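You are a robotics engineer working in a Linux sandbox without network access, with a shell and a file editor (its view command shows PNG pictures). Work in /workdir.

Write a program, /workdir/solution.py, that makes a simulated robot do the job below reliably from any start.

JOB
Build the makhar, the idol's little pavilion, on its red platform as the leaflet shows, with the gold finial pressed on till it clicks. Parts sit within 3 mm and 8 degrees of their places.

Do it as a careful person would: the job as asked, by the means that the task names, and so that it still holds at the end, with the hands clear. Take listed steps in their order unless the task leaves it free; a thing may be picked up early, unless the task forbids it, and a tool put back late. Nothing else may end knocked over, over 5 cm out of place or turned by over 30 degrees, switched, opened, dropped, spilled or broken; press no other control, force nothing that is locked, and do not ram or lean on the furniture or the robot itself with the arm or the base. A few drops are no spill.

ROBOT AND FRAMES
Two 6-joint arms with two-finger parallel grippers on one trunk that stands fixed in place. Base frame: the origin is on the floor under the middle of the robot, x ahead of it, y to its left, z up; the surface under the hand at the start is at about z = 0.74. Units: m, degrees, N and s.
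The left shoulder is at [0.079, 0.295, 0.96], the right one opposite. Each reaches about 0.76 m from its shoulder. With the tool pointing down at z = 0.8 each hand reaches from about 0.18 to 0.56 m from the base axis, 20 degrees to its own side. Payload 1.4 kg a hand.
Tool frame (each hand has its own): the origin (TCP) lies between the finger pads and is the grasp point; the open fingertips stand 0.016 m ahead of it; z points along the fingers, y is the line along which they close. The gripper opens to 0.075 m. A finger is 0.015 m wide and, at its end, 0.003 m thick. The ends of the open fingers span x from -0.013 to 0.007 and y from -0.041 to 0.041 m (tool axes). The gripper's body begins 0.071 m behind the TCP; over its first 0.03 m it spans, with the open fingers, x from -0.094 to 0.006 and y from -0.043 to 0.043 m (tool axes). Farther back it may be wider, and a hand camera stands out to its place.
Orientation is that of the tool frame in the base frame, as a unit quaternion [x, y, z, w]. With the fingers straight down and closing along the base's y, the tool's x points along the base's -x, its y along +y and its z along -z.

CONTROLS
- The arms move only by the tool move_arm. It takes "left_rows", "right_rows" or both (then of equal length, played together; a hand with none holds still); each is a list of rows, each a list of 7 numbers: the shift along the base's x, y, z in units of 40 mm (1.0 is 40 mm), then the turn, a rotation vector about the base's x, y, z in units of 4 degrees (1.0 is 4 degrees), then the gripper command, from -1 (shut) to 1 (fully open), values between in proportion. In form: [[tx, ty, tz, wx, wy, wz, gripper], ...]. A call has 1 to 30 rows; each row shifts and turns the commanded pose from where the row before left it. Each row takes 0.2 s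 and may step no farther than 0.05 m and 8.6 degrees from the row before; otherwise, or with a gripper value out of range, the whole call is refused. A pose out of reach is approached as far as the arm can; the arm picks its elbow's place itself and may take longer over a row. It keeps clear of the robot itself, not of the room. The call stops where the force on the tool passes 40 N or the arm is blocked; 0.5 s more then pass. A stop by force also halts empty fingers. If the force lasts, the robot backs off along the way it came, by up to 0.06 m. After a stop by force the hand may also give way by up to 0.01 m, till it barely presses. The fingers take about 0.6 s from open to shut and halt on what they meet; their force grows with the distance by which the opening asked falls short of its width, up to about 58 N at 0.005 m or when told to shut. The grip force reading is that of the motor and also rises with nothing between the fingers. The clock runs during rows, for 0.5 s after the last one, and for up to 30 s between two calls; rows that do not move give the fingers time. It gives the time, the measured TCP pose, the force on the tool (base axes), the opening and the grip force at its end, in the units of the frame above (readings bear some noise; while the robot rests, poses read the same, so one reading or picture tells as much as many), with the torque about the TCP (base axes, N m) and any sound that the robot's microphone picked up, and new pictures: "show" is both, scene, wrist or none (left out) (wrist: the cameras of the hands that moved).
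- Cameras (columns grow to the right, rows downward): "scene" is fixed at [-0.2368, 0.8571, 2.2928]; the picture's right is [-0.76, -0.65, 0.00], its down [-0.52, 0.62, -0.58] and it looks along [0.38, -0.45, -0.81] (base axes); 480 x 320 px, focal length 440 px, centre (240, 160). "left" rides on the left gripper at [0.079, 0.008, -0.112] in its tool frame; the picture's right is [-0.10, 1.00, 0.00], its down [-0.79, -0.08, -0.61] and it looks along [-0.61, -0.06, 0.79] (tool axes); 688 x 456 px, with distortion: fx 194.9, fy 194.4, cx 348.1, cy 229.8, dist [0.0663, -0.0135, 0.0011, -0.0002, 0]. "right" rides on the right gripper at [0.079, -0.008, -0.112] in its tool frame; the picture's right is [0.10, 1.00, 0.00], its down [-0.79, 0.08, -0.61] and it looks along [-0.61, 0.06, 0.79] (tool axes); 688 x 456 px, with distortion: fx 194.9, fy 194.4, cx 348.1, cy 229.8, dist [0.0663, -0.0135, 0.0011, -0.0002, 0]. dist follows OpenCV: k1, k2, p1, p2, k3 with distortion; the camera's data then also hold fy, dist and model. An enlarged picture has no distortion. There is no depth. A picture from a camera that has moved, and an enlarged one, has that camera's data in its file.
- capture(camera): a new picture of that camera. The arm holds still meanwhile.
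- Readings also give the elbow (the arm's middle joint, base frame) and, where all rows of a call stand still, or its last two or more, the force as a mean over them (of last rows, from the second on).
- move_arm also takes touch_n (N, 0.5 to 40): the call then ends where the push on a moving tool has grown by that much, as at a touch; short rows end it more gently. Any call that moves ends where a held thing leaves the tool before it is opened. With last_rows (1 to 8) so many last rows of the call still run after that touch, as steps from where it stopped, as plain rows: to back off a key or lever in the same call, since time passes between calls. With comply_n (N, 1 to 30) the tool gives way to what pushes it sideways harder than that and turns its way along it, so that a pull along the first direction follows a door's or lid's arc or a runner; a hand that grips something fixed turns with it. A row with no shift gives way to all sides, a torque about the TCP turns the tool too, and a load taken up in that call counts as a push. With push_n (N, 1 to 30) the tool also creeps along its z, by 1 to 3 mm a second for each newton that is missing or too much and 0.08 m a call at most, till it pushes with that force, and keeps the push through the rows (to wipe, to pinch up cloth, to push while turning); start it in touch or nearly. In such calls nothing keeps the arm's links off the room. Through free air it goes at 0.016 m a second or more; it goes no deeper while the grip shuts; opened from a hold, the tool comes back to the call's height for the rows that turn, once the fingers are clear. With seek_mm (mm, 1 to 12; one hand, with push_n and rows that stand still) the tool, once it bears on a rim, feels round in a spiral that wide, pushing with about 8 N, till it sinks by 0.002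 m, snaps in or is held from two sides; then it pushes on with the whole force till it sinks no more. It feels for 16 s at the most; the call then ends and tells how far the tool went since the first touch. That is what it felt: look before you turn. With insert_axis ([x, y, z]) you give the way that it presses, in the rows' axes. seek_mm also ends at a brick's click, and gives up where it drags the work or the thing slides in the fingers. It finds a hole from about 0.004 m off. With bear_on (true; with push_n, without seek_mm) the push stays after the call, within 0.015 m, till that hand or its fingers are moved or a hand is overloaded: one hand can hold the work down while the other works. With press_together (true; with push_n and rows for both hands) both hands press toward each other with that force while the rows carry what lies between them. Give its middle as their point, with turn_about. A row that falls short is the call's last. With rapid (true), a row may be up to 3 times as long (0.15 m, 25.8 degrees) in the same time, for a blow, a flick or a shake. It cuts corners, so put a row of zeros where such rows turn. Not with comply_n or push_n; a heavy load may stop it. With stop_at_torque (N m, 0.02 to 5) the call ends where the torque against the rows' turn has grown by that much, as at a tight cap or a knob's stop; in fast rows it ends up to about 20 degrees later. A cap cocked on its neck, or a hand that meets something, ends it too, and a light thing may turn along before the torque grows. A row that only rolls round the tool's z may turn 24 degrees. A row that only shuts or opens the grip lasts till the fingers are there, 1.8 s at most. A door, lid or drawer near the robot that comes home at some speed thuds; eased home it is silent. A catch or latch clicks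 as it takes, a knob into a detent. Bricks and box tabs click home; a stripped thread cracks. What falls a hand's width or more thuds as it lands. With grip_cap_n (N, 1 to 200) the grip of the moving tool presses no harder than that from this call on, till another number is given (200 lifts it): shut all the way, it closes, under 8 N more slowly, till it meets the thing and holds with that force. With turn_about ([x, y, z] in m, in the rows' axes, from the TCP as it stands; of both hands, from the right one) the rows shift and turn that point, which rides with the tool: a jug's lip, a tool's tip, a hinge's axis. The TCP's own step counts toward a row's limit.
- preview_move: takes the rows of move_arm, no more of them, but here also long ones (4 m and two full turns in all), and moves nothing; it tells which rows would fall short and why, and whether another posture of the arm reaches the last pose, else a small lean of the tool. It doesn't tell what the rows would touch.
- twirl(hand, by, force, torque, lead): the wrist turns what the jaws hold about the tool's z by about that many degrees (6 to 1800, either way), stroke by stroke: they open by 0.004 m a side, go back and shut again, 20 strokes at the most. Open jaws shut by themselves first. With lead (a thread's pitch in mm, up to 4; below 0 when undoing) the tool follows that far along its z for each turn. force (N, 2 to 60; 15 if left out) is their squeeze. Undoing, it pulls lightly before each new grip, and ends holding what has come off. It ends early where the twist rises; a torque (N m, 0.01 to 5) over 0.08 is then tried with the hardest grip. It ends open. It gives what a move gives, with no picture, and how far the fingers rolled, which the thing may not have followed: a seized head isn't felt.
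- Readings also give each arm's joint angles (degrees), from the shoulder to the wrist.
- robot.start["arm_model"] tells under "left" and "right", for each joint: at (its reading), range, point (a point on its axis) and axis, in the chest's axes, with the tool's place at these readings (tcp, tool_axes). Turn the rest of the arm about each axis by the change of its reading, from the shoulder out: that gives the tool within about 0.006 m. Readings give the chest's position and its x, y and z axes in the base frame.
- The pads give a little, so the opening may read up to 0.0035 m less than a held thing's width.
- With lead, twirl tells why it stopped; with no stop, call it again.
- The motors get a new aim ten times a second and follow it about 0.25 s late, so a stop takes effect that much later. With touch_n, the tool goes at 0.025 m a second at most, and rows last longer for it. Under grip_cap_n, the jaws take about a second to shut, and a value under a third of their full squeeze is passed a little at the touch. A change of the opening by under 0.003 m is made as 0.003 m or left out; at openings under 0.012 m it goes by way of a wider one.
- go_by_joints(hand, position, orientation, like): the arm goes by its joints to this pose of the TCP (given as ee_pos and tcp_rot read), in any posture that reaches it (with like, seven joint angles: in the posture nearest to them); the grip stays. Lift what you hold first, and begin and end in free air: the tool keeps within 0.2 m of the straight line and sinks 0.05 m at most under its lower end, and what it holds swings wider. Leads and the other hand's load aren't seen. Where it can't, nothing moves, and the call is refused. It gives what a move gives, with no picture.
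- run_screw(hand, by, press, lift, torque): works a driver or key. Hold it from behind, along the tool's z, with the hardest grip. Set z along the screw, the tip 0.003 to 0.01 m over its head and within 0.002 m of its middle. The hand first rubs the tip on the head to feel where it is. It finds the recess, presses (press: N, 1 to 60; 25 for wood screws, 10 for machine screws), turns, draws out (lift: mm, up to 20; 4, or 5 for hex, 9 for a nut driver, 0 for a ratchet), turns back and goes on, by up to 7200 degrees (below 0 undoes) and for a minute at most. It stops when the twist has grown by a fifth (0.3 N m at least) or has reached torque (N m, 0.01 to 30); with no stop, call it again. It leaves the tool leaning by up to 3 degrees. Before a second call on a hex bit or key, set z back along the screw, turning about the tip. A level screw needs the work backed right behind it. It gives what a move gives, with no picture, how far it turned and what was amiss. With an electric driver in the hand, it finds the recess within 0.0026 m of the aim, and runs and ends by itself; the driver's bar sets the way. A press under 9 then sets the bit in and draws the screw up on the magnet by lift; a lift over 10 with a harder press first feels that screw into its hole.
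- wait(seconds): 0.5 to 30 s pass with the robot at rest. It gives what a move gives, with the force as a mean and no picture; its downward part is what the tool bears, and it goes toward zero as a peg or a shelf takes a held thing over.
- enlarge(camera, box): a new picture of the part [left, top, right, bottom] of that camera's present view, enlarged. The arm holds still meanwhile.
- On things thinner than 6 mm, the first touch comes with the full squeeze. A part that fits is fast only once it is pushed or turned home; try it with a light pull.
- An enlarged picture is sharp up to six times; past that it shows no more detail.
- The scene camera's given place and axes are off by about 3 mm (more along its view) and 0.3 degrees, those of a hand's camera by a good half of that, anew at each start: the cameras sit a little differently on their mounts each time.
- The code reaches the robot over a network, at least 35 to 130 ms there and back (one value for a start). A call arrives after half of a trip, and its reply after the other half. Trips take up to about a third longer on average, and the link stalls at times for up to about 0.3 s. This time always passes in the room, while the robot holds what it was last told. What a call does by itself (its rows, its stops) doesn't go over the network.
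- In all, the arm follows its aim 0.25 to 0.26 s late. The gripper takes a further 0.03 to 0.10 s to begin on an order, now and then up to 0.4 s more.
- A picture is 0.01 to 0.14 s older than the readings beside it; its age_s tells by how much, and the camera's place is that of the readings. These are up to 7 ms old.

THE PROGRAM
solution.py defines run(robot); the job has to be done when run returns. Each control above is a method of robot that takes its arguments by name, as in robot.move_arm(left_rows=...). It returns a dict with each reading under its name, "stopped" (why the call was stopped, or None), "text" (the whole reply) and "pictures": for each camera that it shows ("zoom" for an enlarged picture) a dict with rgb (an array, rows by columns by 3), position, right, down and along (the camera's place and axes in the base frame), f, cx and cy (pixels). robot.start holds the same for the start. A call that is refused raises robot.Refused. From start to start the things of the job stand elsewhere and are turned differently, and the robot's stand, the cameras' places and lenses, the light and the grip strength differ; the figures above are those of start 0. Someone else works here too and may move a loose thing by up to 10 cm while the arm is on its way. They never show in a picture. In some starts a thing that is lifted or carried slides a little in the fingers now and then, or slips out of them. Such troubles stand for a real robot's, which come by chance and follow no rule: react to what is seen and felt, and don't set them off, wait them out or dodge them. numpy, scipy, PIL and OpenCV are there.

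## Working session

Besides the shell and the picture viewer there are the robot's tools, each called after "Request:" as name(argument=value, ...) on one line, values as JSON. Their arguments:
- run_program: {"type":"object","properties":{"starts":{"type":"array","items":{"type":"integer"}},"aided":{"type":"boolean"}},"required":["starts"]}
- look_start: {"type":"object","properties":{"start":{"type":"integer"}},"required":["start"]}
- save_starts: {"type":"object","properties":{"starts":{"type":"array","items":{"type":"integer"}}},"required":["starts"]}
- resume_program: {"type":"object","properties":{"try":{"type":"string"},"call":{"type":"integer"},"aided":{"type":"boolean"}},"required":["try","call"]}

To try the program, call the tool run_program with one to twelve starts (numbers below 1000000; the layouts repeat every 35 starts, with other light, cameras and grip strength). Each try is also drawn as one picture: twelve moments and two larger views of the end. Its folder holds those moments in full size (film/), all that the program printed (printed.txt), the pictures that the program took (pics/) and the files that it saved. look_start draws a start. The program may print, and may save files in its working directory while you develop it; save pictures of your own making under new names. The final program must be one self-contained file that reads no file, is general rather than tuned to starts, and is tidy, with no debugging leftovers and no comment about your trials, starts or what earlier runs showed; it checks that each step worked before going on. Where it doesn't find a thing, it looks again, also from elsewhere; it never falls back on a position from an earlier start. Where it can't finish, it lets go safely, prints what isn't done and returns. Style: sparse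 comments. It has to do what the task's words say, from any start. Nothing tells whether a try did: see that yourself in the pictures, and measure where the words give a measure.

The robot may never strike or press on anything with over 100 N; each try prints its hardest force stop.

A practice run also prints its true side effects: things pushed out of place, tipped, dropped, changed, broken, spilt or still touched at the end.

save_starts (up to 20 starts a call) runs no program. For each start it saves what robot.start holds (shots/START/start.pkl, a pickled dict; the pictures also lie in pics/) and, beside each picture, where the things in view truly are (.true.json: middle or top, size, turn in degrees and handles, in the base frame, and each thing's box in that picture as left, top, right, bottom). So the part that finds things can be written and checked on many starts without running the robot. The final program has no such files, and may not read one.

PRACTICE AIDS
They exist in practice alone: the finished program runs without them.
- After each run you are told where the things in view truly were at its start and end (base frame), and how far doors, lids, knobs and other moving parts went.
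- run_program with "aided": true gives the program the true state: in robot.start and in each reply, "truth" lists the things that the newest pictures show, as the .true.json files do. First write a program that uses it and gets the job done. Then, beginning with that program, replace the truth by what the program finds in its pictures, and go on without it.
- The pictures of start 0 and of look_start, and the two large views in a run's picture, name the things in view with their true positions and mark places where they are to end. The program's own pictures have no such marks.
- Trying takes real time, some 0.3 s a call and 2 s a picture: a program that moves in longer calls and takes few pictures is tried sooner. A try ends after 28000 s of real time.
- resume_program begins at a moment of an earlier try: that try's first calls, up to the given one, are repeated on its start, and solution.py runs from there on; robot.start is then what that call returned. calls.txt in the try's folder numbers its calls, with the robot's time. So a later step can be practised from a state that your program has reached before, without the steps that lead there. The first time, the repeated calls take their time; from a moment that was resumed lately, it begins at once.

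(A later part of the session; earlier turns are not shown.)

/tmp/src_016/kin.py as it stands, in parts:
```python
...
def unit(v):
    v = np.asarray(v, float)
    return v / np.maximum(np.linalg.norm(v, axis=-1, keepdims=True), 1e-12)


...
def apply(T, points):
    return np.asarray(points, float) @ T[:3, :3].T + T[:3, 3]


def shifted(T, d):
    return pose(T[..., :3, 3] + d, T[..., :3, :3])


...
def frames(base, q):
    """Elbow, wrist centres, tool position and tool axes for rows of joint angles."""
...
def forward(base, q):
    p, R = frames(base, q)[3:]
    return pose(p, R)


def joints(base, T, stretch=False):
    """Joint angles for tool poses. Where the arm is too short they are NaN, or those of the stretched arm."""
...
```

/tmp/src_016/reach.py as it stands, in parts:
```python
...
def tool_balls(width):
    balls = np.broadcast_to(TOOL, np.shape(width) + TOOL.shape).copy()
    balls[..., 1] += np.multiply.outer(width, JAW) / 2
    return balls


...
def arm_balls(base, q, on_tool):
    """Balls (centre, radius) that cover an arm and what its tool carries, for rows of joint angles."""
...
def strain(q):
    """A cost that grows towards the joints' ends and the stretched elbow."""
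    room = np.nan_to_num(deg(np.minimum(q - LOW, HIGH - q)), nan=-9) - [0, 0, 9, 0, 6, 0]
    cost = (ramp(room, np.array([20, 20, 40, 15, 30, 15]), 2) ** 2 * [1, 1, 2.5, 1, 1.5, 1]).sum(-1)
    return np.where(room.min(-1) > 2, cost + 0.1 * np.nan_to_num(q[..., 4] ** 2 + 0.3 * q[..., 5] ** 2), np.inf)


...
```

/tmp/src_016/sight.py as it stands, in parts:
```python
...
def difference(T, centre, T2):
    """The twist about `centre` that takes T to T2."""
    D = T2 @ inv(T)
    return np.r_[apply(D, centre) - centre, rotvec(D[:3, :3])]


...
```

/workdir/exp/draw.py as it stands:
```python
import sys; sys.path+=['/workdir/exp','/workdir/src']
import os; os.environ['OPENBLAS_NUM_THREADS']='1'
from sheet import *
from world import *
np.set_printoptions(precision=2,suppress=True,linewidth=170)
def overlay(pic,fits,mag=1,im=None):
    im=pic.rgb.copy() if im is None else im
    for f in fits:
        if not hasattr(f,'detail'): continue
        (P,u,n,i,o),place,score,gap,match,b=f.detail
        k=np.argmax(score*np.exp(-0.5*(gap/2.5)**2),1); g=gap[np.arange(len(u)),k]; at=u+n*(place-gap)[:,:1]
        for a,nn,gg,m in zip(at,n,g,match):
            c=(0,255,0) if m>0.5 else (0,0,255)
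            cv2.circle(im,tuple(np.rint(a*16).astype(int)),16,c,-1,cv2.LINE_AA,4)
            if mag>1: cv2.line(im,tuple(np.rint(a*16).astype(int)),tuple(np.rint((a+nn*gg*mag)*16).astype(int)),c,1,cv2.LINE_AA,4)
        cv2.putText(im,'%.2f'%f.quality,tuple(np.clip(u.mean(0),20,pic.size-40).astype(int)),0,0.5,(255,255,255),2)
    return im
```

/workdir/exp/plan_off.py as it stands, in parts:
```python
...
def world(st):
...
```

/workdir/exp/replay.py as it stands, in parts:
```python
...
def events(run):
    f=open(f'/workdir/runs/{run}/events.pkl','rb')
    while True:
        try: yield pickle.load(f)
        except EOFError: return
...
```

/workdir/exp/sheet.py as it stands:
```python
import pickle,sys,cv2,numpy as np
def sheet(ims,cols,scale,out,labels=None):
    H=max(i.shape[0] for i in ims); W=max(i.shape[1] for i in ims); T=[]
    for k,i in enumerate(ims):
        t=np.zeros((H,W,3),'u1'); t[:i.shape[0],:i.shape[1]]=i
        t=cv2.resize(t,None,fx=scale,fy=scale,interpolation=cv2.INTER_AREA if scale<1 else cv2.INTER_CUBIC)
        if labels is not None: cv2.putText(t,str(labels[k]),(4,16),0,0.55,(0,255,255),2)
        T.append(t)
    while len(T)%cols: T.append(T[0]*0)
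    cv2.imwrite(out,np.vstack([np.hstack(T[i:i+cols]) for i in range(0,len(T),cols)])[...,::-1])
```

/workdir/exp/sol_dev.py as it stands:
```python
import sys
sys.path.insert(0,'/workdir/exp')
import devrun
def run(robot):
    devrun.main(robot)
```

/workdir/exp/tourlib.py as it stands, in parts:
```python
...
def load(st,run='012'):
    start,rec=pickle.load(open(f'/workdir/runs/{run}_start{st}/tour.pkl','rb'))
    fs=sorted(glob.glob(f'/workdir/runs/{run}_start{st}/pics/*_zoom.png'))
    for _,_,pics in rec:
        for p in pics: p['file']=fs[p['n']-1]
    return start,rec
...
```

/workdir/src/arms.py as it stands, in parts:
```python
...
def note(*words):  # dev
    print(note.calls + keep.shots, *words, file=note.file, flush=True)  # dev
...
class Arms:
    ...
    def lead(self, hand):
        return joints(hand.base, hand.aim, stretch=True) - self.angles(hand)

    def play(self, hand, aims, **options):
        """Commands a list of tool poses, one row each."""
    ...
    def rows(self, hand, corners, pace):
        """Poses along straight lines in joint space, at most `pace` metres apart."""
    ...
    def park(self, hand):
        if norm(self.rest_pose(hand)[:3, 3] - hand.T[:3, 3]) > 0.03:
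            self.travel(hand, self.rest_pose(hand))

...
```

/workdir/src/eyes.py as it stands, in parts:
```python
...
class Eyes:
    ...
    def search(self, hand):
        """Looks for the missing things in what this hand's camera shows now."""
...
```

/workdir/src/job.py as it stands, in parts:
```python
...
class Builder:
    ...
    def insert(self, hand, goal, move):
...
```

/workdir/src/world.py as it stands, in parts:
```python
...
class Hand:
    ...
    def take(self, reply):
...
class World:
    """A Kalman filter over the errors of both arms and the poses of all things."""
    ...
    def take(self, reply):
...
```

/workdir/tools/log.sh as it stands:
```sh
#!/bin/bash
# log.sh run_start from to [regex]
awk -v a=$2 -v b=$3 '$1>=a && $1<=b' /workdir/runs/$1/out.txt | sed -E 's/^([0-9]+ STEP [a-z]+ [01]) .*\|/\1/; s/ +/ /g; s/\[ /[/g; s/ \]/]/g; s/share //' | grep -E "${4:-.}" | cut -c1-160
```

```bash
cd /workdir && tools/log.sh 018_start0 800 836; echo; tools/log.sh 018_start8 762 780; tools/log.sh 018_start8 812 814; grep -h TEXT runs/018_*/out.txt | cut -c1-420 | sort -k3 | awk 'NR%6==1' | head -8
```

```text
800 LOOK right green dome 0.90 n 125 q 0.82 s 2 [0.42 0.63 0.08 -1.45 -0.54 0.02] #375
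800 PLACED green dome [2.26 0.73] [0.2 -0.2 2.25 -0.7 -0.2 0.] 0
800 CHECKPOINT finial real 1689 cpu 39 sim 815
800 PLAN finial [5.7]
800 PICK finial left rest [0.35 0.16 0.76] lean 30 grasp [-7.59 -0. 4.15] [0.87 -0. 0.5]
801 TRAVEL right 2 [0.26 -0.44 1.03] [-2.32 0.71 2.79 -0.2 -0.42 -0.12]
802 TRAVEL left 4 [0.33 0.17 0.79] [-2.23 -1.91 -1.12 -0.17 0.35 -0.44]
803 LOOK left finial 1.00 n 120 q 0.86 s 4 [2.49 -1.08 -0.71 -0.14 -0.26 0.13] #376
804 STEP left 0 [0.76 -1.47 -0.03 -0.09 -0.49 -0.12]
805 LOOK left finial 1.00 n 118 q 0.80 s 4 [1.71 -0.78 -0.19 -0.07 -0.13 -0.1] #377
806 STEP left 0 [0.18 -0.2 -0.67 0. -0.11 0.09]
807 WIDTH 20.7 for 22.0
808 STEP left 0 [0.7 -0.42 1.34 0.1 0.06 0.]
809 STEP left 0 [-0.14 0.14 0.52 0.03 0.07 0.]
810 LOOK left finial 0.80 n 83 q 0.80 s 2 [1.69 -1. -0.37 -0.9 -1.67 0.02] #378
810 HELD [0.88 1.63] width 20.7
810 DOWN finial left [0.32 0.02 0.76] [-0.65 -0.65 -0.38]
811 TRAVEL left 3 [0.31 0.02 0.79] [0.8 1.19 1.55 -0.18 0.1 0.56]
812 LOOK left finial 0.81 n 81 q 0.80 s 2 [-0.87 -0.77 -1.46 -0.02 -0.05 0.12] #379
813 STEP left 1 [-0.99 0.07 0.03 -0.09 -0. -0.01]
814 STEP left 1 [0.19 0.38 -0.79 0.06 0.01 0.19]
815 STEP left 1 [-0.47 -0.44 0.35 -0.11 0.13 -0.01]
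818 STEP left 0 [-1.48 0.19 -0.76 0.22 0.19 -0.01]
819 STEP left 0 [-0.27 1.62 1.22 0.19 0.2 0.16]
820 LOOK left finial 1.00 n 124 q 0.85 s 1 [0.81 0.42 -1.4 0.64 -0.83 0.33] #380
820 PLAN finial [0.3]
820 PICK finial left rest [0.31 0.02 0.76] lean 31 grasp [-7.33 0. 6.94] [0.99 -0. -0.13]
821 TEXT None ["left hand out of reach, approached as far as the arm can: row 7 (row 7: the arm would meet the robot's body; short by 0.012 m and 0.0 degrees)",
821 TRAVEL left 3 [0.3 0. 0.79] [-35.95 13.62 67.8 -0.43 0.68 0.03]
822 LOOK left finial 1.00 n 108 q 0.91 s 1 [-0.07 0.96 -0.16 0.35 -0.21 -0.22] #381
823 TEXT None ["left hand out of reach, approached as far as the arm can: row 12 (row 12: the arm would meet the robot's body; short by 0.005 m and 0.0 degrees)
823 STEP left 0 [-44.18 9.15 90.03 -1.16 0.05 0.02]
824 LOOK left finial 1.00 n 109 q 0.90 s 8 [0.47 1.2 -0.29 0.46 -0.38 -0.13] #382
825 STEP left 0 [-28.03 5.98 83.26 -1.66 -1.01 -0.04]
826 STEP left 0 [-23.42 6.99 81.02 -1.64 -1.25 0.17]
827 STEP left 0 [-22.1 7.57 81.08 -2.07 -1.46 0.39]
828 STEP left 0 [-21.42 8.04 78.92 -1.87 -1.34 0.21]
828 TROUBLE the fingers don't get round the finial
828 PLAN finial [0.3]
828 PICK finial left rest [0.31 0.02 0.76] lean 30 grasp [-7.33 0. 6.94] [0.99 -0. -0.13]
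829 TRAVEL left 2 [0.3 0. 0.79] [-45.39 15.68 88.14 0.65 0.15 0.16]
830 LOOK left finial 1.00 n 105 q 0.93 s 1 [0.52 -0.4 0.13 0.33 -0.29 -0.07] #383
831 STEP left 0 [-39.27 7.96 89.37 -1.53 -0.06 0.28]
832 LOOK left finial 0.84 n 92 q 0.89 s 2 [0.07 0.73 -0.28 0.46 -0.45 -0.01] #384
833 STEP left 0 [-24.17 7.7 82.91 -1.69 -1.02 -0.]
834 STEP left 0 [-21.77 8.53 82.22 -1.39 -1.31 0.3]
835 STEP left 0 [-21.37 7.14 81.74 -2.15 -1.57 0.39]
836 STEP left 0 [-19.4 7.89 81.36 -2.13 -1.43 0.44]
836 TROUBLE the fingers don't get round the finial
836 PLAN finial [0.3]
836 PICK finial left rest [0.31 0.02 0.76] lean 30 grasp [-7.33 -0. 6.94] [0.99 -0. -0.13]

762 LOOK left corner dome 1.00 n 141 q 0.80 s 22 [-3.92 3.67 2.78 -4.24 -0.7 -0.15] #358
762 PLACED corner dome [1. 1.55] [-0.28 -0.34 0.59 1.54 0.14 0.] 0
762 CHECKPOINT orange dome real 1536 cpu 43 sim 883
762 PLAN orange dome [1.5]
762 PICK orange dome left rest [0.36 0.2 0.76] lean 37 grasp [-9.08 0. 16.9] [0.61 -0. -0.79]
764 TRAVEL right 3 [0.26 -0.44 1.03] [1.72 -1.77 4.48 -0.53 -0.82 -0.28]
765 TRAVEL left 2 [0.34 0.18 0.79] [-12.62 48.23 43.43 13.22 39.09 -6.2]
766 LOOK left orange dome 1.00 n 197 q 0.89 s 6 [-0.44 1.94 -0.08 -0.07 0.32 0.] #359
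767 TEXT None ['left hand out of reach, approached as far as the arm can: row 3 (row 3: joint 4 at its end (1 is at the shoulder); short by 0.003 m and 2.0 degr
767 STEP left 0 [-26.27 57.12 65.57 20.19 55.69 -7.5]
768 LOOK left orange dome 0.86 n 168 q 0.87 s 1 [-0.12 -0.06 -0.36 -0.2 0.38 0.] #360
769 TEXT None ['left hand out of reach, approached as far as the arm can: row 1 (row 1: joint 4 at its end (1 is at the shoulder); short by 0.005 m and 7.0 degr
769 STEP left 0 [-33.17 49.24 80.32 20.16 55.78 -7.88]
770 TEXT None ['left hand out of reach, approached as far as the arm can: row 1 (row 1: joint 4 at its end (1 is at the shoulder); short by 0.005 m and 7.0 degr
770 STEP left 0 [-33.4 49.45 80.32 20.23 56.07 -7.87]
771 TEXT None ['left hand out of reach, approached as far as the arm can: row 1 (row 1: joint 4 at its end (1 is at the shoulder); short by 0.005 m and 7.0 degr
771 STEP left 0 [-33.5 49.86 80.52 20.41 56.02 -7.96]
772 TEXT None ['left hand out of reach, approached as far as the arm can: row 1 (row 1: joint 4 at its end (1 is at the shoulder); short by 0.005 m and 7.0 degr
772 STEP left 0 [-33.32 50.37 80.62 20.41 56.02 -7.95]
772 TROUBLE the fingers don't get round the orange dome
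772 PLAN orange dome [1.5]
772 PICK orange dome left rest [0.36 0.19 0.76] lean 37 grasp [-9.08 0. 16.9] [0.61 -0. -0.79]
773 TEXT None ['left hand out of reach, approached as far as the arm can: row 1 (row 1: joint 4 at its end (1 is at the shoulder); short by 0.004 m and 6.0 degr
773 TRAVEL left 4 [0.35 0.17 0.79] [-23.23 72.44 47.61 15.87 58.47 -16.68]
774 LOOK left orange dome 0.84 n 162 q 0.85 s 1 [-0.14 0.21 -0.27 -0.22 0.34 0.] #361
775 TEXT None ['left hand out of reach, approached as far as the arm can: row 1 (row 1: joint 4 at its end (1 is at the shoulder); short by 0.007 m and 7.0 degr
775 STEP left 0 [-29.71 62.73 64.96 16.35 58.87 -17.18]
776 LOOK left orange dome 0.82 n 160 q 0.85 s 2 [0.27 0.54 -0.16 -0.05 0.23 0.] #362
777 TEXT None ['left hand out of reach, approached as far as the arm can: row 1 (row 1: joint 4 at its end (1 is at the shoulder); short by 0.005 m and 6.0 degr
777 STEP left 0 [-36.18 54.93 78.83 16.79 59.44 -17.72]
778 TEXT None ['left hand out of reach, approached as far as the arm can: row 1 (row 1: joint 4 at its end (1 is at the shoulder); short by 0.005 m and 6.0 degr
778 STEP left 0 [-36.63 55.41 78.87 16.91 59.77 -17.97]
779 TEXT None ['left hand out of reach, approached as far as the arm can: row 1 (row 1: joint 4 at its end (1 is at the shoulder); short by 0.006 m and 6.0 degr
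779 STEP left 0 [-37.26 56.07 78.63 17.27 59.99 -18.]
780 TEXT None ['left hand out of reach, approached as far as the arm can: row 1 (row 1: joint 4 at its end (1 is at the shoulder); short by 0.005 m and 6.0 degr
780 STEP left 0 [-36.55 57.99 79.2 17.72 60.32 -18.65]
780 TROUBLE the fingers don't get round the orange dome
780 PLAN orange dome [1.5]
780 PICK orange dome left rest [0.36 0.2 0.76] lean 37 grasp [-9.08 -0. 16.9] [0.61 -0. -0.79]
812 TEXT None ['left hand out of reach, approached as far as the arm can: row 1 (row 1: joint 4 at its end (1 is at the shoulder); short by 0.008 m and 7.0 degr
812 STEP left 0 [-29.8 81.48 87.5 28.99 61.24 -16.34]
812 TROUBLE the fingers don't get round the orange dome
812 PLAN orange dome [1.7]
812 PICK orange dome left rest [0.36 0.2 0.76] lean 37 grasp [-9.08 0. 16.9] [0.61 -0. -0.79]
813 TEXT stopped in row 2 (left hand): the arm was blocked (forearm on something outside); the commanded pose is now the measured one ['left hand out of reach, 
813 TROUBLE stopped in row 2 (left hand): the arm was blocked (forearm on something outside); the commanded pose is now the measured one
813 PLAN orange dome [1.7]
813 PICK orange dome left rest [0.36 0.2 0.76] lean 37 grasp [-9.08 0. 16.9] [0.61 -0. -0.79]
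814 TRAVEL left 4 [0.34 0.18 0.79] [-8.7 6.12 -8.03 0.6 2.88 -0.2]
715 TEXT None ["left hand out of reach, approached as far as the arm can: row 1 (row 1: the arm would meet the robot's body; short by 0.006 m and 5.0 degrees)", "left joints allow a turn about the tool's z of: [150.0, 0.0]"] ['stopped', 'text', 'left hand out of reach, approached as far as the arm can', "left joints allow a turn about the tool's z of", 'pictures']
724 TEXT None ["right hand out of reach, approached as far as the arm can: row 1 (row 1: the arm would meet the robot's body; short by 0.005 m and 1.0 degrees)", "right joints allow a turn about the tool's z of: [30.0, 0.0]"] ['stopped', 'text', 'right hand out of reach, approached as far as the arm can', "right joints allow a turn about the tool's z of", 'pictures']
753 TEXT None ["right hand out of reach, approached as far as the arm can: row 1 (row 1: the arm would meet the robot's body; short by 0.007 m and 1.0 degrees)", "right joints allow a turn about the tool's z of: [20.0, 0.0]"] ['stopped', 'text', 'right hand out of reach, approached as far as the arm can', "right joints allow a turn about the tool's z of", 'pictures']
738 TEXT None ["right hand out of reach, approached as far as the arm can: row 1 (row 1: the arm would meet the robot's body; short by 0.007 m and 1.0 degrees)", "right joints allow a turn about the tool's z of: [30.0, 0.0]"] ['stopped', 'text', 'right hand out of reach, approached as far as the arm can', "right joints allow a turn about the tool's z of", 'pictures']
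757 TEXT None ["right hand out of reach, approached as far as the arm can: row 1 (row 1: the arm would meet the robot's body; short by 0.008 m and 1.0 degrees)", "right joints allow a turn about the tool's z of: [20.0, 0.0]"] ['stopped', 'text', 'right hand out of reach, approached as far as the arm can', "right joints allow a turn about the tool's z of", 'pictures']
741 TEXT None ["right hand out of reach, approached as far as the arm can: row 1 (row 1: the arm would meet the robot's body; short by 0.008 m and 1.0 degrees)", "right joints allow a turn about the tool's z of: [30.0, 0.0]"] ['stopped', 'text', 'right hand out of reach, approached as far as the arm can', "right joints allow a turn about the tool's z of", 'pictures']
728 TEXT None ["right hand out of reach, approached as far as the arm can: row 1 (row 1: the arm would meet the robot's body; short by 0.017 m and 3.0 degrees)", "right joints allow a turn about the tool's z of: [30.0, 0.0]"] ['stopped', 'text', 'right hand out of reach, approached as far as the arm can', "right joints allow a turn about the tool's z of", 'pictures']
706 TEXT None ["right hand out of reach, approached as far as the arm can: row 1 (row 1: the arm would meet the robot's body; short by 0.023 m and 4.0 degrees)", "right joints allow a turn about the tool's z of: [30.0, 0.0]"] ['stopped', 'text', 'right hand out of reach, approached as far as the arm can', "right joints allow a turn about the tool's z of", 'pictures']
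```

```bash
cd /workdir && for s in 0 8 31; do grep -m1 TEXT runs/018_start$s/out.txt | cut -c1-260; done; tools/log.sh 018_start8 705 716 "PICK|DOWN|TRAVEL"; tools/log.sh 018_start31 637 696 "PICK|DOWN|TRAVEL|WIDTH|TROUBLE|PLAN|TOUR|IDENT" | cut -c1-130; cat > /tmp/d2.py <<'E'
import sys; sys.path.insert(0,'/workdir/exp')
from replay import *
for run,ns in (('018_start0',(819,820)),('018_start8',(713,714,716)),('018_start31',(692,693,694,695))):
    W=World()
    for n,name,args in events(run):
        if name=='take' and n in ns:
            W.take(args[0][1])
            for h in W.hands.values():
                e,w,hub,p,R=frames(h.base,h.q); print(run,n,h.name,deg(h.q).round(),'wrist',w.round(3),'hub',hub.round(3),'tcp',p.round(3),'cam',apply(h.read,[.087,0,-.122]).round(3))
E
OPENBLAS_NUM_THREADS=1 python3 /tmp/d2.py
```

```text
821 TEXT None ["left hand out of reach, approached as far as the arm can: row 7 (row 7: the arm would meet the robot's body; short by 0.012 m and 0.0 degrees)", "left joints allow a turn about the tool's z of: [30.0, -180.0]"] ['stopped', 'text', 'left hand ou
714 TEXT None ["left hand out of reach, approached as far as the arm can: row 29 (row 29: the arm would meet the robot's body; short by 0.005 m and 4.0 degrees)", "left joints allow a turn about the tool's z of: [150.0, 0.0]"] ['stopped', 'text', 'left hand ou
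691 TEXT None ["right hand out of reach, approached as far as the arm can: row 12 (row 12: the arm would meet the robot's body; short by 0.004 m and 2.0 degrees)", "right joints allow a turn about the tool's z of: [130.0, -110.0]"] ['stopped', 'text', 'right h
713 PICK corner dome left rest [0.34 0.05 0.76] lean 49 grasp [7.59 0. 18.85] [-0.87 -0. -0.5]
715 TRAVEL left 4 [0.31 0.05 0.78] [7.6 21.02 25.07 19.24 13.14 -21.16]
637 PLAN corner dome [3.0, 3.5, 2.9, 3.7]
637 PICK corner dome left rest [0.46 0.36 0.77] lean 0 grasp [-3. 0. 18.] [0. -0. -1.]
638 TRAVEL left 4 [0.46 0.36 0.81] [4.93 -0.45 5.13 -0.18 -1.25 -0.19]
643 WIDTH 0.0 for 24.0
644 TROUBLE the grip on the corner dome failed
645 TRAVEL left 3 [0.3 0.28 1.02] [1.13 0.44 2.33 -0.07 -0.6 0.43]
645 TOUR left 0 ['corner dome']
651 IDENT left [0.42 0.37] corner dome n 114 q 0.64 s 2 tilt 1 {'seat': 0.17, 'corner dome': 0.64, 'finial': 0.67} #319
652 TRAVEL right 2 [0.3 -0.28 1.02] [-0.59 0.49 -1.56 0.07 -0.78 0.44]
652 TOUR right 0 []
657 TRAVEL left 2 [0.29 0.09 1.] [-0.98 0.19 -0.21 0.49 0.63 0.]
657 TOUR left 1 []
662 TRAVEL left 2 [0.26 0.44 1.03] [-0.27 -1.46 0.62 0.42 0.26 -0.34]
663 TRAVEL right 2 [0.29 -0.09 1.] [-0.95 -0.15 -1.85 0.1 -0.21 0.07]
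663 TOUR right 1 []
667 TRAVEL left 2 [0.35 0.38 0.86] [-0.46 0.43 1.43 -0.2 0.09 0.37]
668 IDENT left [0.41 0.37] corner dome n 131 q 0.86 s 9 tilt 0 {'corner dome': 0.86, 'finial': 0.61} #331
668 PLAN corner dome [2.9, 3.3, 3.5, 2.7]
668 PICK corner dome left rest [0.41 0.37 0.77] lean 0 grasp [-3. -0. 18.] [0. -0. -1.]
669 TRAVEL left 2 [0.41 0.37 0.81] [0.69 0.17 1.98 -0.02 -0.03 -0.23]
674 WIDTH 22.6 for 24.0
677 DOWN corner dome left [0.35 0.14 0.75] [0. 0. 1.]
678 TRAVEL left 3 [0.35 0.14 0.8] [2.08 0.67 1.17 0.03 -0.13 0.12]
689 PLAN corner dome [3.1, 3.7, 3.5, 0.4]
689 PICK corner dome right rest [0.35 0.13 0.77] lean 30 grasp [-7.85 -0. 18.59] [0.5 -0. -0.87]
690 TRAVEL left 2 [0.26 0.44 1.03] [-1.06 1.35 3.25 0.67 -0.12 0.13]
691 TRAVEL right 4 [0.34 0.11 0.81] [-147.11 -218.6 73.13 -29.15 23.33 6.64]
018_start0 820 left [-74.  38.  91.  65.  27.  57.] wrist [ 0.17 -0.1   1.06] hub [ 0.17 -0.08  0.99] tcp [0.26 0.01 0.87] cam [0.26 0.02 1.02]
018_start0 820 right [-33.  -5.  96.  79.   3. -17.] wrist [ 0.27 -0.43  1.27] hub [ 0.28 -0.44  1.2 ] tcp [ 0.26 -0.44  1.03] cam [ 0.16 -0.41  1.14]
018_start8 713 left [-55.  20. 128.   9.  32. -26.] wrist [0.23 0.06 1.03] hub [0.24 0.04 0.96] tcp [0.32 0.06 0.81] cam [0.18 0.09 0.85]
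018_start8 713 right [ 12.  27.  64.  61.  49. -27.] wrist [ 0.43 -0.22  1.25] hub [ 0.47 -0.21  1.19] tcp [ 0.47 -0.1   1.06] cam [ 0.41 -0.23  1.07]
018_start8 714 left [-55.  20. 128.   9.  32. -26.] wrist [0.23 0.06 1.03] hub [0.24 0.04 0.96] tcp [0.32 0.06 0.81] cam [0.18 0.09 0.85]
018_start8 714 right [ 12.  27.  64.  61.  49. -27.] wrist [ 0.43 -0.22  1.25] hub [ 0.47 -0.21  1.19] tcp [ 0.47 -0.1   1.06] cam [ 0.41 -0.23  1.07]
018_start8 716 left [-53.  24. 127.   6.  31. -23.] wrist [0.24 0.06 1.02] hub [0.26 0.04 0.95] tcp [0.33 0.06 0.79] cam [0.19 0.09 0.84]
018_start8 716 right [ 12.  27.  64.  61.  49. -27.] wrist [ 0.43 -0.22  1.25] hub [ 0.47 -0.21  1.19] tcp [ 0.47 -0.1   1.06] cam [ 0.41 -0.23  1.07]
018_start31 692 left [33. -4. 96. 79. -1. 12.] wrist [0.27 0.43 1.28] hub [0.28 0.44 1.2 ] tcp [0.26 0.44 1.03] cam [0.16 0.4  1.14]
018_start31 692 right [ 58.   7. 125.  63.   3. -11.] wrist [ 0.21 -0.07  1.1 ] hub [ 0.2  -0.08  1.03] tcp [ 0.15 -0.16  0.88] cam [ 0.14 -0.21  1.02]
018_start31 693 left [33. -4. 96. 79. -1. 12.] wrist [0.27 0.43 1.28] hub [0.28 0.44 1.2 ] tcp [0.26 0.44 1.03] cam [0.16 0.4  1.14]
018_start31 693 right [ 59.   4. 132.  68.   3. -11.] wrist [ 0.19 -0.09  1.09] hub [ 0.17 -0.11  1.02] tcp [ 0.12 -0.2   0.89] cam [ 0.12 -0.24  1.03]
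018_start31 694 left [33. -4. 96. 79. -1. 12.] wrist [0.27 0.43 1.28] hub [0.28 0.44 1.2 ] tcp [0.26 0.44 1.03] cam [0.16 0.4  1.14]
018_start31 694 right [ 58.   6. 129.  65.   3. -11.] wrist [ 0.2  -0.07  1.09] hub [ 0.19 -0.1   1.02] tcp [ 0.14 -0.18  0.88] cam [ 0.13 -0.23  1.02]
018_start31 695 left [33. -4. 96. 79. -1. 12.] wrist [0.27 0.43 1.28] hub [0.28 0.44 1.2 ] tcp [0.26 0.44 1.03] cam [0.16 0.4  1.14]
018_start31 695 right [ 59.   6. 132.  67.   3. -11.] wrist [ 0.19 -0.08  1.08] hub [ 0.18 -0.11  1.01] tcp [ 0.12 -0.2   0.88] cam [ 0.13 -0.23  1.03]
```

```bash
cd /workdir && ls runs/018_start3/film; python3 -c "
from PIL import Image
im=Image.open('runs/018_start3/film.png'); print(im.size)"
```

```text
00_0s.png
01_37s.png
02_72s.png
03_113s.png
04_166s.png
05_242s.png
06_378s.png
07_525s.png
08_681s.png
09_799s.png
10_940s.png
11_1072s.png
(1280, 1000)
```

View /workdir/runs/018_start3/film.png

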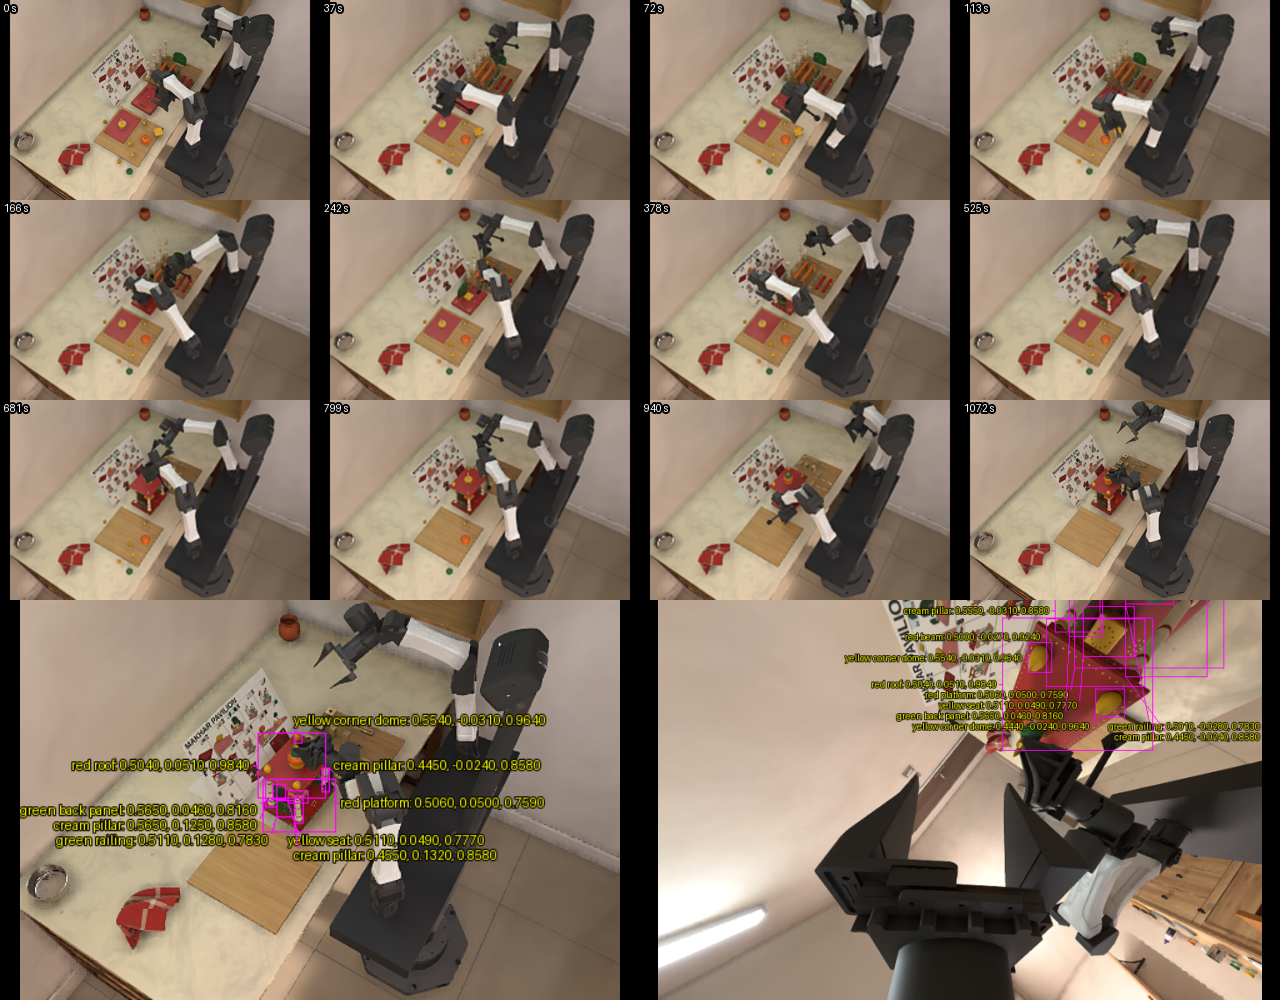

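```bash
cd /workdir && cat > solution.py <<'E'
import sys,os,pickle,re
os.environ['OPENBLAS_NUM_THREADS']='1'
sys.path[:0]=['/workdir/src','/workdir/exp']
from job import *
def run(robot):
    B=Builder(robot); A=B.arms; out=[]; rng=np.random.default_rng(int(abs(robot.start['left_ee_pos'][0])*1e4))
    log=open('out.txt','w'); note.file=log
    for h in B.hands: A.park(h)
    def row(a,b):
        d=difference(a,a[:3,3],b); return [float(v) for v in (*d[:3]/.04,*deg(d[3:])/4,1)]
    q=rng.uniform(LOW,HIGH,(200000,6)); q=q[strain(q)<1.5]
    for i in range(260):
        h=B.hands[i%2]
        while True:
            k=rng.integers(len(q)); T=forward(h.base,q[k]); b=arm_balls(h.base,q[k],tool_balls(OPEN))[:-5]
            if (b[:,0]-b[:,3]).min()>.17 and .75<T[2,3]<1.2 and T[2,2]<.3 and -.2<T[1,3]*np.sign(h.base[1])<.6:
                d=unit([-1,rng.normal(0,.3),rng.normal(0,.2)])*.2; Ts=shifted(T,np.linspace(0,1,9)[:,None]*d)
                if strain(joints(h.base,Ts)).max()<9 and (b[:,0]-b[:,3]).min()<.25: break
        P=[h.aim]+list(forward(h.base,np.linspace(joints(h.base,h.aim),q[k],7)[1:]))+[Ts[-1]]
        try: r=robot.preview_move(**{h.name+'_rows':[row(a,b) for a,b in zip(P,P[1:])]})
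        except robot.Refused as e: note('REF',e); continue
        out.append((h.name,P,r['text']))
        if i<3: note(r)
    pickle.dump(out,open('probe.pkl','wb'))
    h=B.hands[0]
    for i in range(5):
        A.play(h,[shifted(h.aim,[.02,-.01,.01])])
        T=h.read
        r=robot.go_by_joints(hand='left',position=[float(v) for v in T[:3,3]],orientation=[float(v) for v in Rotation.from_matrix(T[:3,:3]).as_quat()])
        B.world.take(r); h.aim=T; note('GBJ',r['stopped'],[l for l in r['text'].split('\n') if not l.startswith(('left_','right_','chest'))],deg(A.lead(h)).round(2))
        L=[]
        for s in (1,-1,1,-1):
            q0=joints(h.base,h.aim); A.play(h,A.rows(h,[q0,q0+s*rad(3)],.01)); L.append(deg(A.lead(h)))
        note('mean lead',np.mean(L,0).round(2))
E
tools/log.sh 018_start3 926 980 "PICK|INSERT|BEAR|TEXT|ENTRY|HOVER|CLICK|finial"; grep -m1 TEXT runs/018_start3/out.txt
```

```text
926 CHECKPOINT finial real 1762 cpu 45 sim 922
926 PLAN finial [1.0]
926 PICK finial left rest [0.43 0.24 0.77] lean 7 grasp [-10.02 0. 4.66] [0.99 -0. 0.13]
929 LOOK left finial 1.00 n 136 q 0.97 s 8 [-2.32 -1.66 -0.41 0.01 -0. -0.25] #436
931 LOOK left finial 1.00 n 132 q 0.97 s 16 [-0.12 1.37 -1.4 -0.13 0.04 0.32] 0.4 #437
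936 LOOK left finial 0.74 n 92 q 0.92 s 1 [-0.53 -1.32 -1.34 -0.31 0.09 -0.14] #438
936 INSERT finial left [0. 0. 0.27] lean 97 [-41.49 21.9 127.38 -68.36 37.22 5.39]
941 LOOK left finial 0.76 n 89 q 0.83 s 1 [0.8 -0.13 0.62 -0.01 0.32 0.] #440
943 LOOK right finial 0.72 n 70 q 0.89 s 5 [-1.47 0.24 -0.31 0.87 -0.24 -0.01] #442
947 LOOK left finial 0.70 n 82 q 0.82 s 1 [0.5 -0.08 0.44 -0.12 0.08 -0.] #444
949 LOOK right finial 0.67 n 72 q 0.91 s 1 [-0.28 0.12 0.25 0.2 -0.07 0.] #446
949 HOVER [-0.62 -0.74 5.03 0.04 -0.15 -0.02] sd [0.19 0.21 0.18]
950 ENTRY [0.76 -0.02 -5.09 -0.09 0.03 0.12]
951 BEAR left 6 [0.59 -0.24 1.93 0.57 0.42 -0.15] [-1.6, -0.3, 7.1] w 20.6
952 TEXT None ["left joints allow a turn about the tool's z of: [110.0, -120.0]", 'heard: snap'] ['stopped', 'text', "left joints allow a turn about the tool's 
952 BEAR left 11 [0.01 -0.47 -1.46 1. 0.81 -0.36] [-0.5, -2.1, 11.6] w 20.6
953 BEAR left 16 [-0.97 -0.06 -5.06 1.27 0.81 -0.47] [1.1, -0.8, 17.0] w 20.6
954 BEAR left 21 [-0.48 0.13 -10.6 2.07 1.5 -0.31] [2.0, -0.8, 19.7] w 20.6
955 TEXT stopped in row 4 (left hand): the arm was blocked (hand on something outside); the commanded pose is now the measured one ["left joints allow a turn ab
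955 INSERT finial left [0. 0. 0.27] lean 98 [-41.46 22.1 127.42 -69. 37.15 5.51]
958 LOOK left finial 0.48 n 44 q 0.57 s 0 [0.06 0.01 -0.04 -0.24 -0.06 0.01] #448
960 LOOK right finial 0.72 n 69 q 0.95 s 2 [-0.84 -0.77 -1.03 -0.49 -0.64 -0.] #450
967 LOOK left finial 0.46 n 46 q 0.49 s 4 [-0.18 0.13 0.08 -0.84 -1.75 -0.03] MISS #452
969 LOOK right finial 0.72 n 72 q 0.98 s 9 [-0.42 -0.48 0.04 -0.64 -2.71 -0.07] #454
974 HOVER [-1.06 0.91 -8.75 2.06 2.46 0.01] sd [0.46 0.82 0.57]
975 ENTRY [-0.57 0.38 -10.71 1.11 1.06 -0.]
976 BEAR left 6 [0.76 -0.76 1.19 1.19 0.58 0.03] [0.4, -1.4, 5.9] w 20.6
977 BEAR left 11 [3.19 -2.78 -1.23 1.62 0.57 -0.18] [-4.1, 1.9, 10.6] w 20.6
978 BEAR left 16 [4.14 -3.78 -2.51 1.91 0.86 0.03] [-4.5, 2.9, 16.9] w 20.6
979 BEAR left 21 [4.39 -3.68 -10.67 2.73 1.65 0.09] [-5.1, 3.4, 20.7] w 20.6
980 TEXT stopped in row 4 (left hand): the arm was blocked (hand on something outside); the commanded pose is now the measured one ["left joints allow a turn ab
980 INSERT finial left [0. 0. 0.27] lean 96 [-41.57 21.26 126.85 -66.19 37.67 4.89]
952 TEXT None ["left joints allow a turn about the tool's z of: [110.0, -120.0]", 'heard: snap'] ['stopped', 'text', "left joints allow a turn about the tool's z of", 'heard', 'pictures']
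```

Request:
run_program(starts=[0,3])

```text
start 0: the program ran to its end; ended at 58 s after 291 calls; force stops 0; side effects: none; picture: runs/019_start0/film.png
truly, at the start (base frame, m): red platform middle [0.49, 0.071, 0.759], turned -92.0 degrees; yellow seat middle [0.322, 0.242, 0.761], turned -16.0 degrees; green back panel middle [0.483, -0.335, 0.812], turned 0.0 degrees; green railing middle [0.438, -0.125, 0.779], turned -90.0 degrees; green railing middle [0.438, -0.225, 0.779], turned -90.0 degrees; cream pillar middle [0.61, -0.345, 0.859], turned -90.0 degrees; cream pillar middle [0.61, -0.265, 0.859], turned -90.0 degrees; cream pillar middle [0.61, -0.185, 0.859], turned -90.0 degrees; cream pillar middle [0.61, -0.105, 0.859], turned -90.0 degrees; red beam middle [0.334, -0.175, 0.766], turned -90.0 degrees; orange arch middle [0.493, -0.18, 0.783], turned -90.0 degrees; red beam middle [0.388, -0.175, 0.766], turned -90.0 degrees; orange arch middle [0.549, -0.18, 0.783], turned -90.0 degrees; red roof middle [0.543, 0.315, 0.794], turned -90.0 degrees; yellow corner dome middle [0.345, 0.467, 0.768], turned 77.0 degrees; yellow corner dome middle [0.47, 0.474, 0.768], turned -78.0 degrees
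truly, at the end (base frame, m): red platform middle [0.49, 0.071, 0.759], turned -92.0 degrees; yellow seat middle [0.322, 0.242, 0.761], turned -16.0 degrees; green back panel middle [0.483, -0.335, 0.812], turned 0.0 degrees; green railing middle [0.438, -0.125, 0.779], turned -90.0 degrees; green railing middle [0.438, -0.225, 0.779], turned -90.0 degrees; cream pillar middle [0.61, -0.345, 0.859], turned -90.0 degrees; cream pillar middle [0.61, -0.265, 0.859], turned -90.0 degrees; cream pillar middle [0.61, -0.185, 0.859], turned -90.0 degrees; cream pillar middle [0.61, -0.105, 0.859], turned -90.0 degrees; red beam middle [0.334, -0.175, 0.766], turned -90.0 degrees; orange arch middle [0.493, -0.18, 0.783], turned -90.0 degrees; red beam middle [0.388, -0.175, 0.766], turned -90.0 degrees; orange arch middle [0.549, -0.18, 0.783], turned -90.0 degrees; red roof middle [0.543, 0.315, 0.794], turned -90.0 degrees; yellow corner dome middle [0.345, 0.467, 0.768], turned 77.0 degrees; yellow corner dome middle [0.47, 0.474, 0.768], turned -78.0 degrees

start 3: the program ran to its end; ended at 65 s after 292 calls; force stops 0; side effects: none; picture: runs/019_start3/film.png
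truly, at the start (base frame, m): red platform middle [0.507, 0.05, 0.759], turned -94.0 degrees; yellow seat middle [0.32, 0.241, 0.761], turned 140.0 degrees; green back panel middle [0.483, -0.335, 0.812], turned 0.0 degrees; green railing middle [0.438, -0.125, 0.779], turned -90.0 degrees; green railing middle [0.438, -0.225, 0.779], turned -90.0 degrees; cream pillar middle [0.61, -0.345, 0.859], turned -90.0 degrees; cream pillar middle [0.61, -0.265, 0.859], turned -90.0 degrees; cream pillar middle [0.61, -0.185, 0.859], turned -90.0 degrees; cream pillar middle [0.61, -0.105, 0.859], turned -90.0 degrees; red beam middle [0.334, -0.175, 0.766], turned -90.0 degrees; orange arch middle [0.493, -0.18, 0.783], turned -90.0 degrees; red beam middle [0.388, -0.175, 0.766], turned -90.0 degrees; orange arch middle [0.549, -0.18, 0.783], turned -90.0 degrees; red roof middle [0.543, 0.315, 0.794], turned -90.0 degrees; yellow corner dome middle [0.423, 0.523, 0.756], turned -150.0 degrees; yellow corner dome middle [0.37, 0.449, 0.768], turned 33.0 degrees
truly, at the end (base frame, m): red platform middle [0.507, 0.05, 0.759], turned -94.0 degrees; yellow seat middle [0.32, 0.241, 0.761], turned 140.0 degrees; green back panel middle [0.483, -0.335, 0.812], turned 0.0 degrees; green railing middle [0.438, -0.125, 0.779], turned -90.0 degrees; green railing middle [0.438, -0.225, 0.779], turned -90.0 degrees; cream pillar middle [0.61, -0.345, 0.859], turned -90.0 degrees; cream pillar middle [0.61, -0.265, 0.859], turned -90.0 degrees; cream pillar middle [0.61, -0.185, 0.859], turned -90.0 degrees; cream pillar middle [0.61, -0.105, 0.859], turned -90.0 degrees; red beam middle [0.334, -0.175, 0.766], turned -90.0 degrees; orange arch middle [0.493, -0.18, 0.783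], turned -90.0 degrees; red beam middle [0.388, -0.175, 0.766], turned -90.0 degrees; orange arch middle [0.549, -0.18, 0.783], turned -90.0 degrees; red roof middle [0.543, 0.315, 0.794], turned -90.0 degrees; yellow corner dome middle [0.423, 0.523, 0.756], turned -150.0 degrees; yellow corner dome middle [0.37, 0.449, 0.768], turned 33.0 degrees
```

```bash
cd /workdir && cp exp/sol_dev.py solution.py; grep -v TRAVEL runs/019_start0/out.txt | cut -c1-420 | sed -n '1,2p;4,20p'
```

```text
1 {'stopped': None, 'text': 'every row is in reach', 'every row is in reach': '', 'pictures': {}}
1 {'stopped': None, 'text': 'every row is in reach', 'every row is in reach': '', 'pictures': {}}
2 GBJ None ['time_s: 22.7'] [-0.11  0.05 -0.02  0.04  0.15  0.02]
6 mean lead [-0.09 -0.06  0.05 -0.07  0.08 -0.09]
7 GBJ None ['time_s: 29.9'] [-0.03  0.    0.02 -0.02  0.01 -0.03]
11 mean lead [-0.05 -0.13  0.03 -0.11  0.07 -0.06]
12 GBJ None ['time_s: 36.9'] [-0.05  0.08 -0.07  0.07  0.16 -0.15]
16 mean lead [-0.07 -0.19  0.22 -0.3   0.1  -0.01]
17 GBJ None ['time_s: 43.9'] [-0.07 -0.05  0.11 -0.06  0.01 -0.07]
21 mean lead [-0.1   0.06 -0.54  0.27  0.03 -0.12]
22 TEXT None ['left hand out of reach, approached as far as the arm can: row 1 (row 1: joint 4 at its end (1 is at the shoulder); short by 0.005 m and 0.0 degrees)', "left joints allow a turn about the tool's z of: [120.0, -120.0]"] ['stopped', 'text', 'left hand out of reach, approached as far as the arm can', "left joints allow a turn about the tool's z of", 'pictures']
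22 GBJ None ['time_s: 51.8'] [-0.07  0.03  0.03  0.05  0.03 -0.07]
23 TEXT None ['left hand out of reach, approached as far as the arm can: row 3 (row 3: joint 4 at its end (1 is at the shoulder); short by 0.008 m and 2.0 degrees)', "left joints allow a turn about the tool's z of: [120.0, -120.0]"] ['stopped', 'text', 'left hand out of reach, approached as far as the arm can', "left joints allow a turn about the tool's z of", 'pictures']
26 mean lead [1.97 2.2  0.19 3.13 1.45 2.12]
```

```bash
cd /workdir && cat > exp/probe.py <<'E'
import sys; sys.path[:0]=['/workdir/src','/workdir/exp']
from draw import *
from job import *
import pickle,re,collections
D=sum((pickle.load(open(f'/workdir/runs/019_start{s}/probe.pkl','rb')) for s in (0,3)),[])
c=collections.Counter(); hits=[]; frees=[]
for name,P,t in D:
    m=re.search(r'row (\d+): (.*?); short by ([\d.]+) m and ([\d.]+)',t)
    if not m: c[t[:40]]+=1; frees.append((name,P[-1])); continue
    c[(int(m[1]),m[2][:40])]+=1
    if m[1]=='7' and 'body' in m[2]:
        d=unit(P[-1][:3,3]-P[-2][:3,3]); hits.append((name,shifted(P[-1],-d*float(m[3]))))
if __name__=='__main__':
    print(c); print([t for _,_,t in D if 'body' in t][0][:400])
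    from scipy.optimize import least_squares
    def B(L): return np.array([arm_balls(BASE[n],joints(BASE[n],T,True),tool_balls(OPEN))[:-1] for n,T in L])
    H,F=B(hits),B(frees)
    def dist(b,p):
        out=[]
        for lo,hi in (([-1,-p[1],0],[p[0],p[1],2]),([-1,-p[3],p[4]],[p[2],p[3],p[5]])):
            d=np.maximum(lo-b[...,:3],b[...,:3]-hi); out.append(norm(np.maximum(d,0),axis=-1)+np.minimum(d.max(-1),0)-b[...,3])
        return np.array(out)
    r=least_squares(lambda p:np.r_[dist(H,p).min((0,2)),np.minimum(dist(F,p).min((0,2)),0)],[.1,.1,.13,.4,.84,.9],loss='soft_l1',f_scale=.004)
    print(r.x.round(3)*1000); d=dist(H,r.x); print(np.percentile(d.min((0,2)),[0,5,25,50,75,90,95,100])*1000,(d.min(2).argmin(0)==0).sum(),np.percentile(dist(F,r.x).min((0,2)),[0,1,5])*1000)
    for k in np.argsort(-d.min((0,2)))[:14]:
        n,T=hits[k]; j=(H[k,:,0]-H[k,:,3])[:-2].argmin(); print(n,deg(joints(BASE[n],T)).round(),d[:,k].min(1)*1000,j-len(TOOL),H[k,j]*1000)
E
python3 exp/probe.py
```

```text
Counter({'every row is in reach': 332, (7, "the arm would meet the robot's body"): 188})
right hand would fall short: row 7 (row 7: the arm would meet the robot's body; short by 0.189 m and 0.0 degrees; no clear posture reaches the last pose from here)
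[ -9. -24. 163. 434. 794. 863.]
[-23.12 -13.69  -5.85   0.59   5.05  20.64  47.04 119.52] 0 [-8.33 -3.52  7.22]
right [ 31. -54. 140.  54.  35. -24.] [190.45 119.52] 6 [ -23.45 -350.8  1146.14   45.  ]
left [-11. -36. 137.  52. -14.   1.] [287.3   99.86] 6 [  27.78  306.38 1177.98   45.  ]
right [ 71. -11. 137.  77. -51.   6.] [132.16  69.93] 6 [  79.45 -241.33 1181.34   45.  ]
left [ 73. -20. 131.  80. -33.  14.] [217.65  68.02] 6 [  68.91  329.38 1194.49   45.  ]
right [ 28. -40. 140.  56.  14. -19.] [241.75  64.57] 6 [  17.36 -322.34 1168.48   45.  ]
right [ 38. -47. 139.  75. -13.  88.] [159.81  64.43] 6 [  -0.38 -346.25 1159.94   45.  ]
left [ 19. -36. 146.  70. -49.  63.] [236.07  62.64] 6 [  26.19  288.79 1161.63   45.  ]
right [-23. -23. 157.  19.  59.  12.] [247.32  60.8 ] 6 [  63.68 -301.51 1152.39   45.  ]
left [ -6. -47. 156.  35. -21.  24.] [284.94  52.6 ] 6 [ -13.09  307.7  1131.19   45.  ]
left [ 33. -33. 141.  73. -27.  65.] [210.74  47.58] 6 [  39.49  286.77 1174.42   45.  ]
left [ 57.  16. 130.  82. -54.  38.] [375.62  46.05] -1 [  95.22  380.34 1005.08   24.  ]
right [-27. -21. 152.  27. -40.   6.] [245.71  40.87] 6 [  74.59 -307.52 1160.76   45.  ]
right [-22.   7. 142.  41.  33.  -5.] [317.81  40.42] -2 [ 137.87 -321.32  946.82   24.  ]
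left [ -8. -13. 137.  74.  -7. -25.] [250.32  35.87] 6 [ 112.96  292.61 1183.15   45.  ]
```

```bash
cd /workdir && cat > /tmp/p2.py <<'E'
import sys; sys.path[:0]=['/workdir/exp']
from probe import *
from scipy.optimize import least_squares
def B(L):
    out=[];el=[]
    for n,T in L:
        q=joints(BASE[n],T,True); s=[1,1 if n=='left' else -1,1]
        out.append(arm_balls(BASE[n],q,tool_balls(OPEN))[:-4]*[*s,1]); el.append(frames(BASE[n],q)[0]*s)
    return np.array(out),np.array(el)
H,F=B(hits),B(frees); b0=BASE['left']
def dist(be,p):
    b,el=be; out=[]
    for lo,hi in (([-1,-p[1],0],[p[0],p[1],2]),([-1,-p[3],p[4]],[p[2],p[3],p[5]])):
        d=np.maximum(lo-b[...,:3],b[...,:3]-hi); out.append(norm(np.maximum(d,0),axis=-1)+np.minimum(d.max(-1),0)-b[...,3])
    d=b[...,:3]-b0; d[...,2]=np.maximum(d[...,2],0); out.append(norm(d,axis=-1)-b[...,3]-p[6])
    u=unit(el-b0)[:,None]; d=b[...,:3]-b0; t=np.clip((d*u).sum(-1,keepdims=True),0,.264); o=norm(d-t*u,axis=-1)-b[...,3]-p[7]; o[:,-3:]=1; out.append(o)
    return np.array(out)
r=least_squares(lambda p:np.r_[dist(H,p).min((0,2)),np.minimum(dist(F,p).min((0,2)),0)],[.05,.05,.16,.42,.80,.87,.05,.04],loss='soft_l1',f_scale=.004)
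print(r.x.round(3)*1000); d=dist(H,r.x); print(np.percentile(d.min((0,2)),[0,5,25,50,75,90,95,100])*1000,np.bincount(d.min(2).argmin(0)),np.percentile(dist(F,r.x).min((0,2)),[0,1,5])*1000)
print('free mins',dist(F,r.x).min((1,2))*1000,'hit mins',d.min((1,2))*1000)
for k in np.argsort(-d.min((0,2)))[:10]:
    n,T=hits[k]; j=d[:,k].min(0).argmin(); print(n,deg(joints(BASE[n],T)).round(),d[:,k].min(1)*1000,j-len(TOOL),H[0][k,j]*1000)
E
python3 /tmp/p2.py
```

```text
[  46. -228.  163.  433.  794.  856.   52.   37.]
[-22.15 -12.52  -5.69   1.1    3.89   6.54   8.73  25.09] [  0 154  27   7] [-8.34 -1.04  9.76]
free mins [189.58  -8.34  -7.66   6.49] hit mins [184.83 -22.15 -16.1   -6.49]
left [-80.   5. 128.  78.  16. -29.] [214.09  25.09  48.21  26.14] -72 [ 79.14 189.98 882.88   1.7 ]
left [ 41. -46. 151.  55. -22. -34.] [452.12  32.96  20.07  28.66] -1 [ 117.3   244.61 1013.49   24.  ]
right [ 60. -30. 146.  58.   4. -43.] [322.26  15.92  24.9   38.46] -121 [100.13 212.97 873.72   1.7 ]
right [  3.   5. 144.  68.  34.  99.] [385.6   19.35  15.63  35.41] -27 [125.86 256.84 931.73  11.25]
left [ 33. -33. 141.  73. -27.  65.] [499.06  53.33  15.43  30.3 ] -22 [134.41 305.69 984.61  11.25]
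right [ 38. -47. 139.  75. -13.  88.] [345.41  71.46  15.21  30.09] -22 [107.18 247.84 994.54  11.25]
left [ -8. -13. 137.  74.  -7. -25.] [433.99  42.9   11.1   22.42] -121 [122.85 284.79 905.84   1.7 ]
right [-34. -16. 146.  36.  -9.  19.] [528.56  13.54  11.09  26.27] -2 [144.42 321.07 952.74  24.  ]
left [-66.  50.  77.  47.  -3.   3.] [253.34  10.06 258.5  190.08] -22 [ 184.51 -114.09  841.28   11.25]
left [-59.   8. 142.  -7.  -2.  21.] [257.3    8.78 123.78 162.94] -22 [183.23  30.21 855.56  11.25]
```

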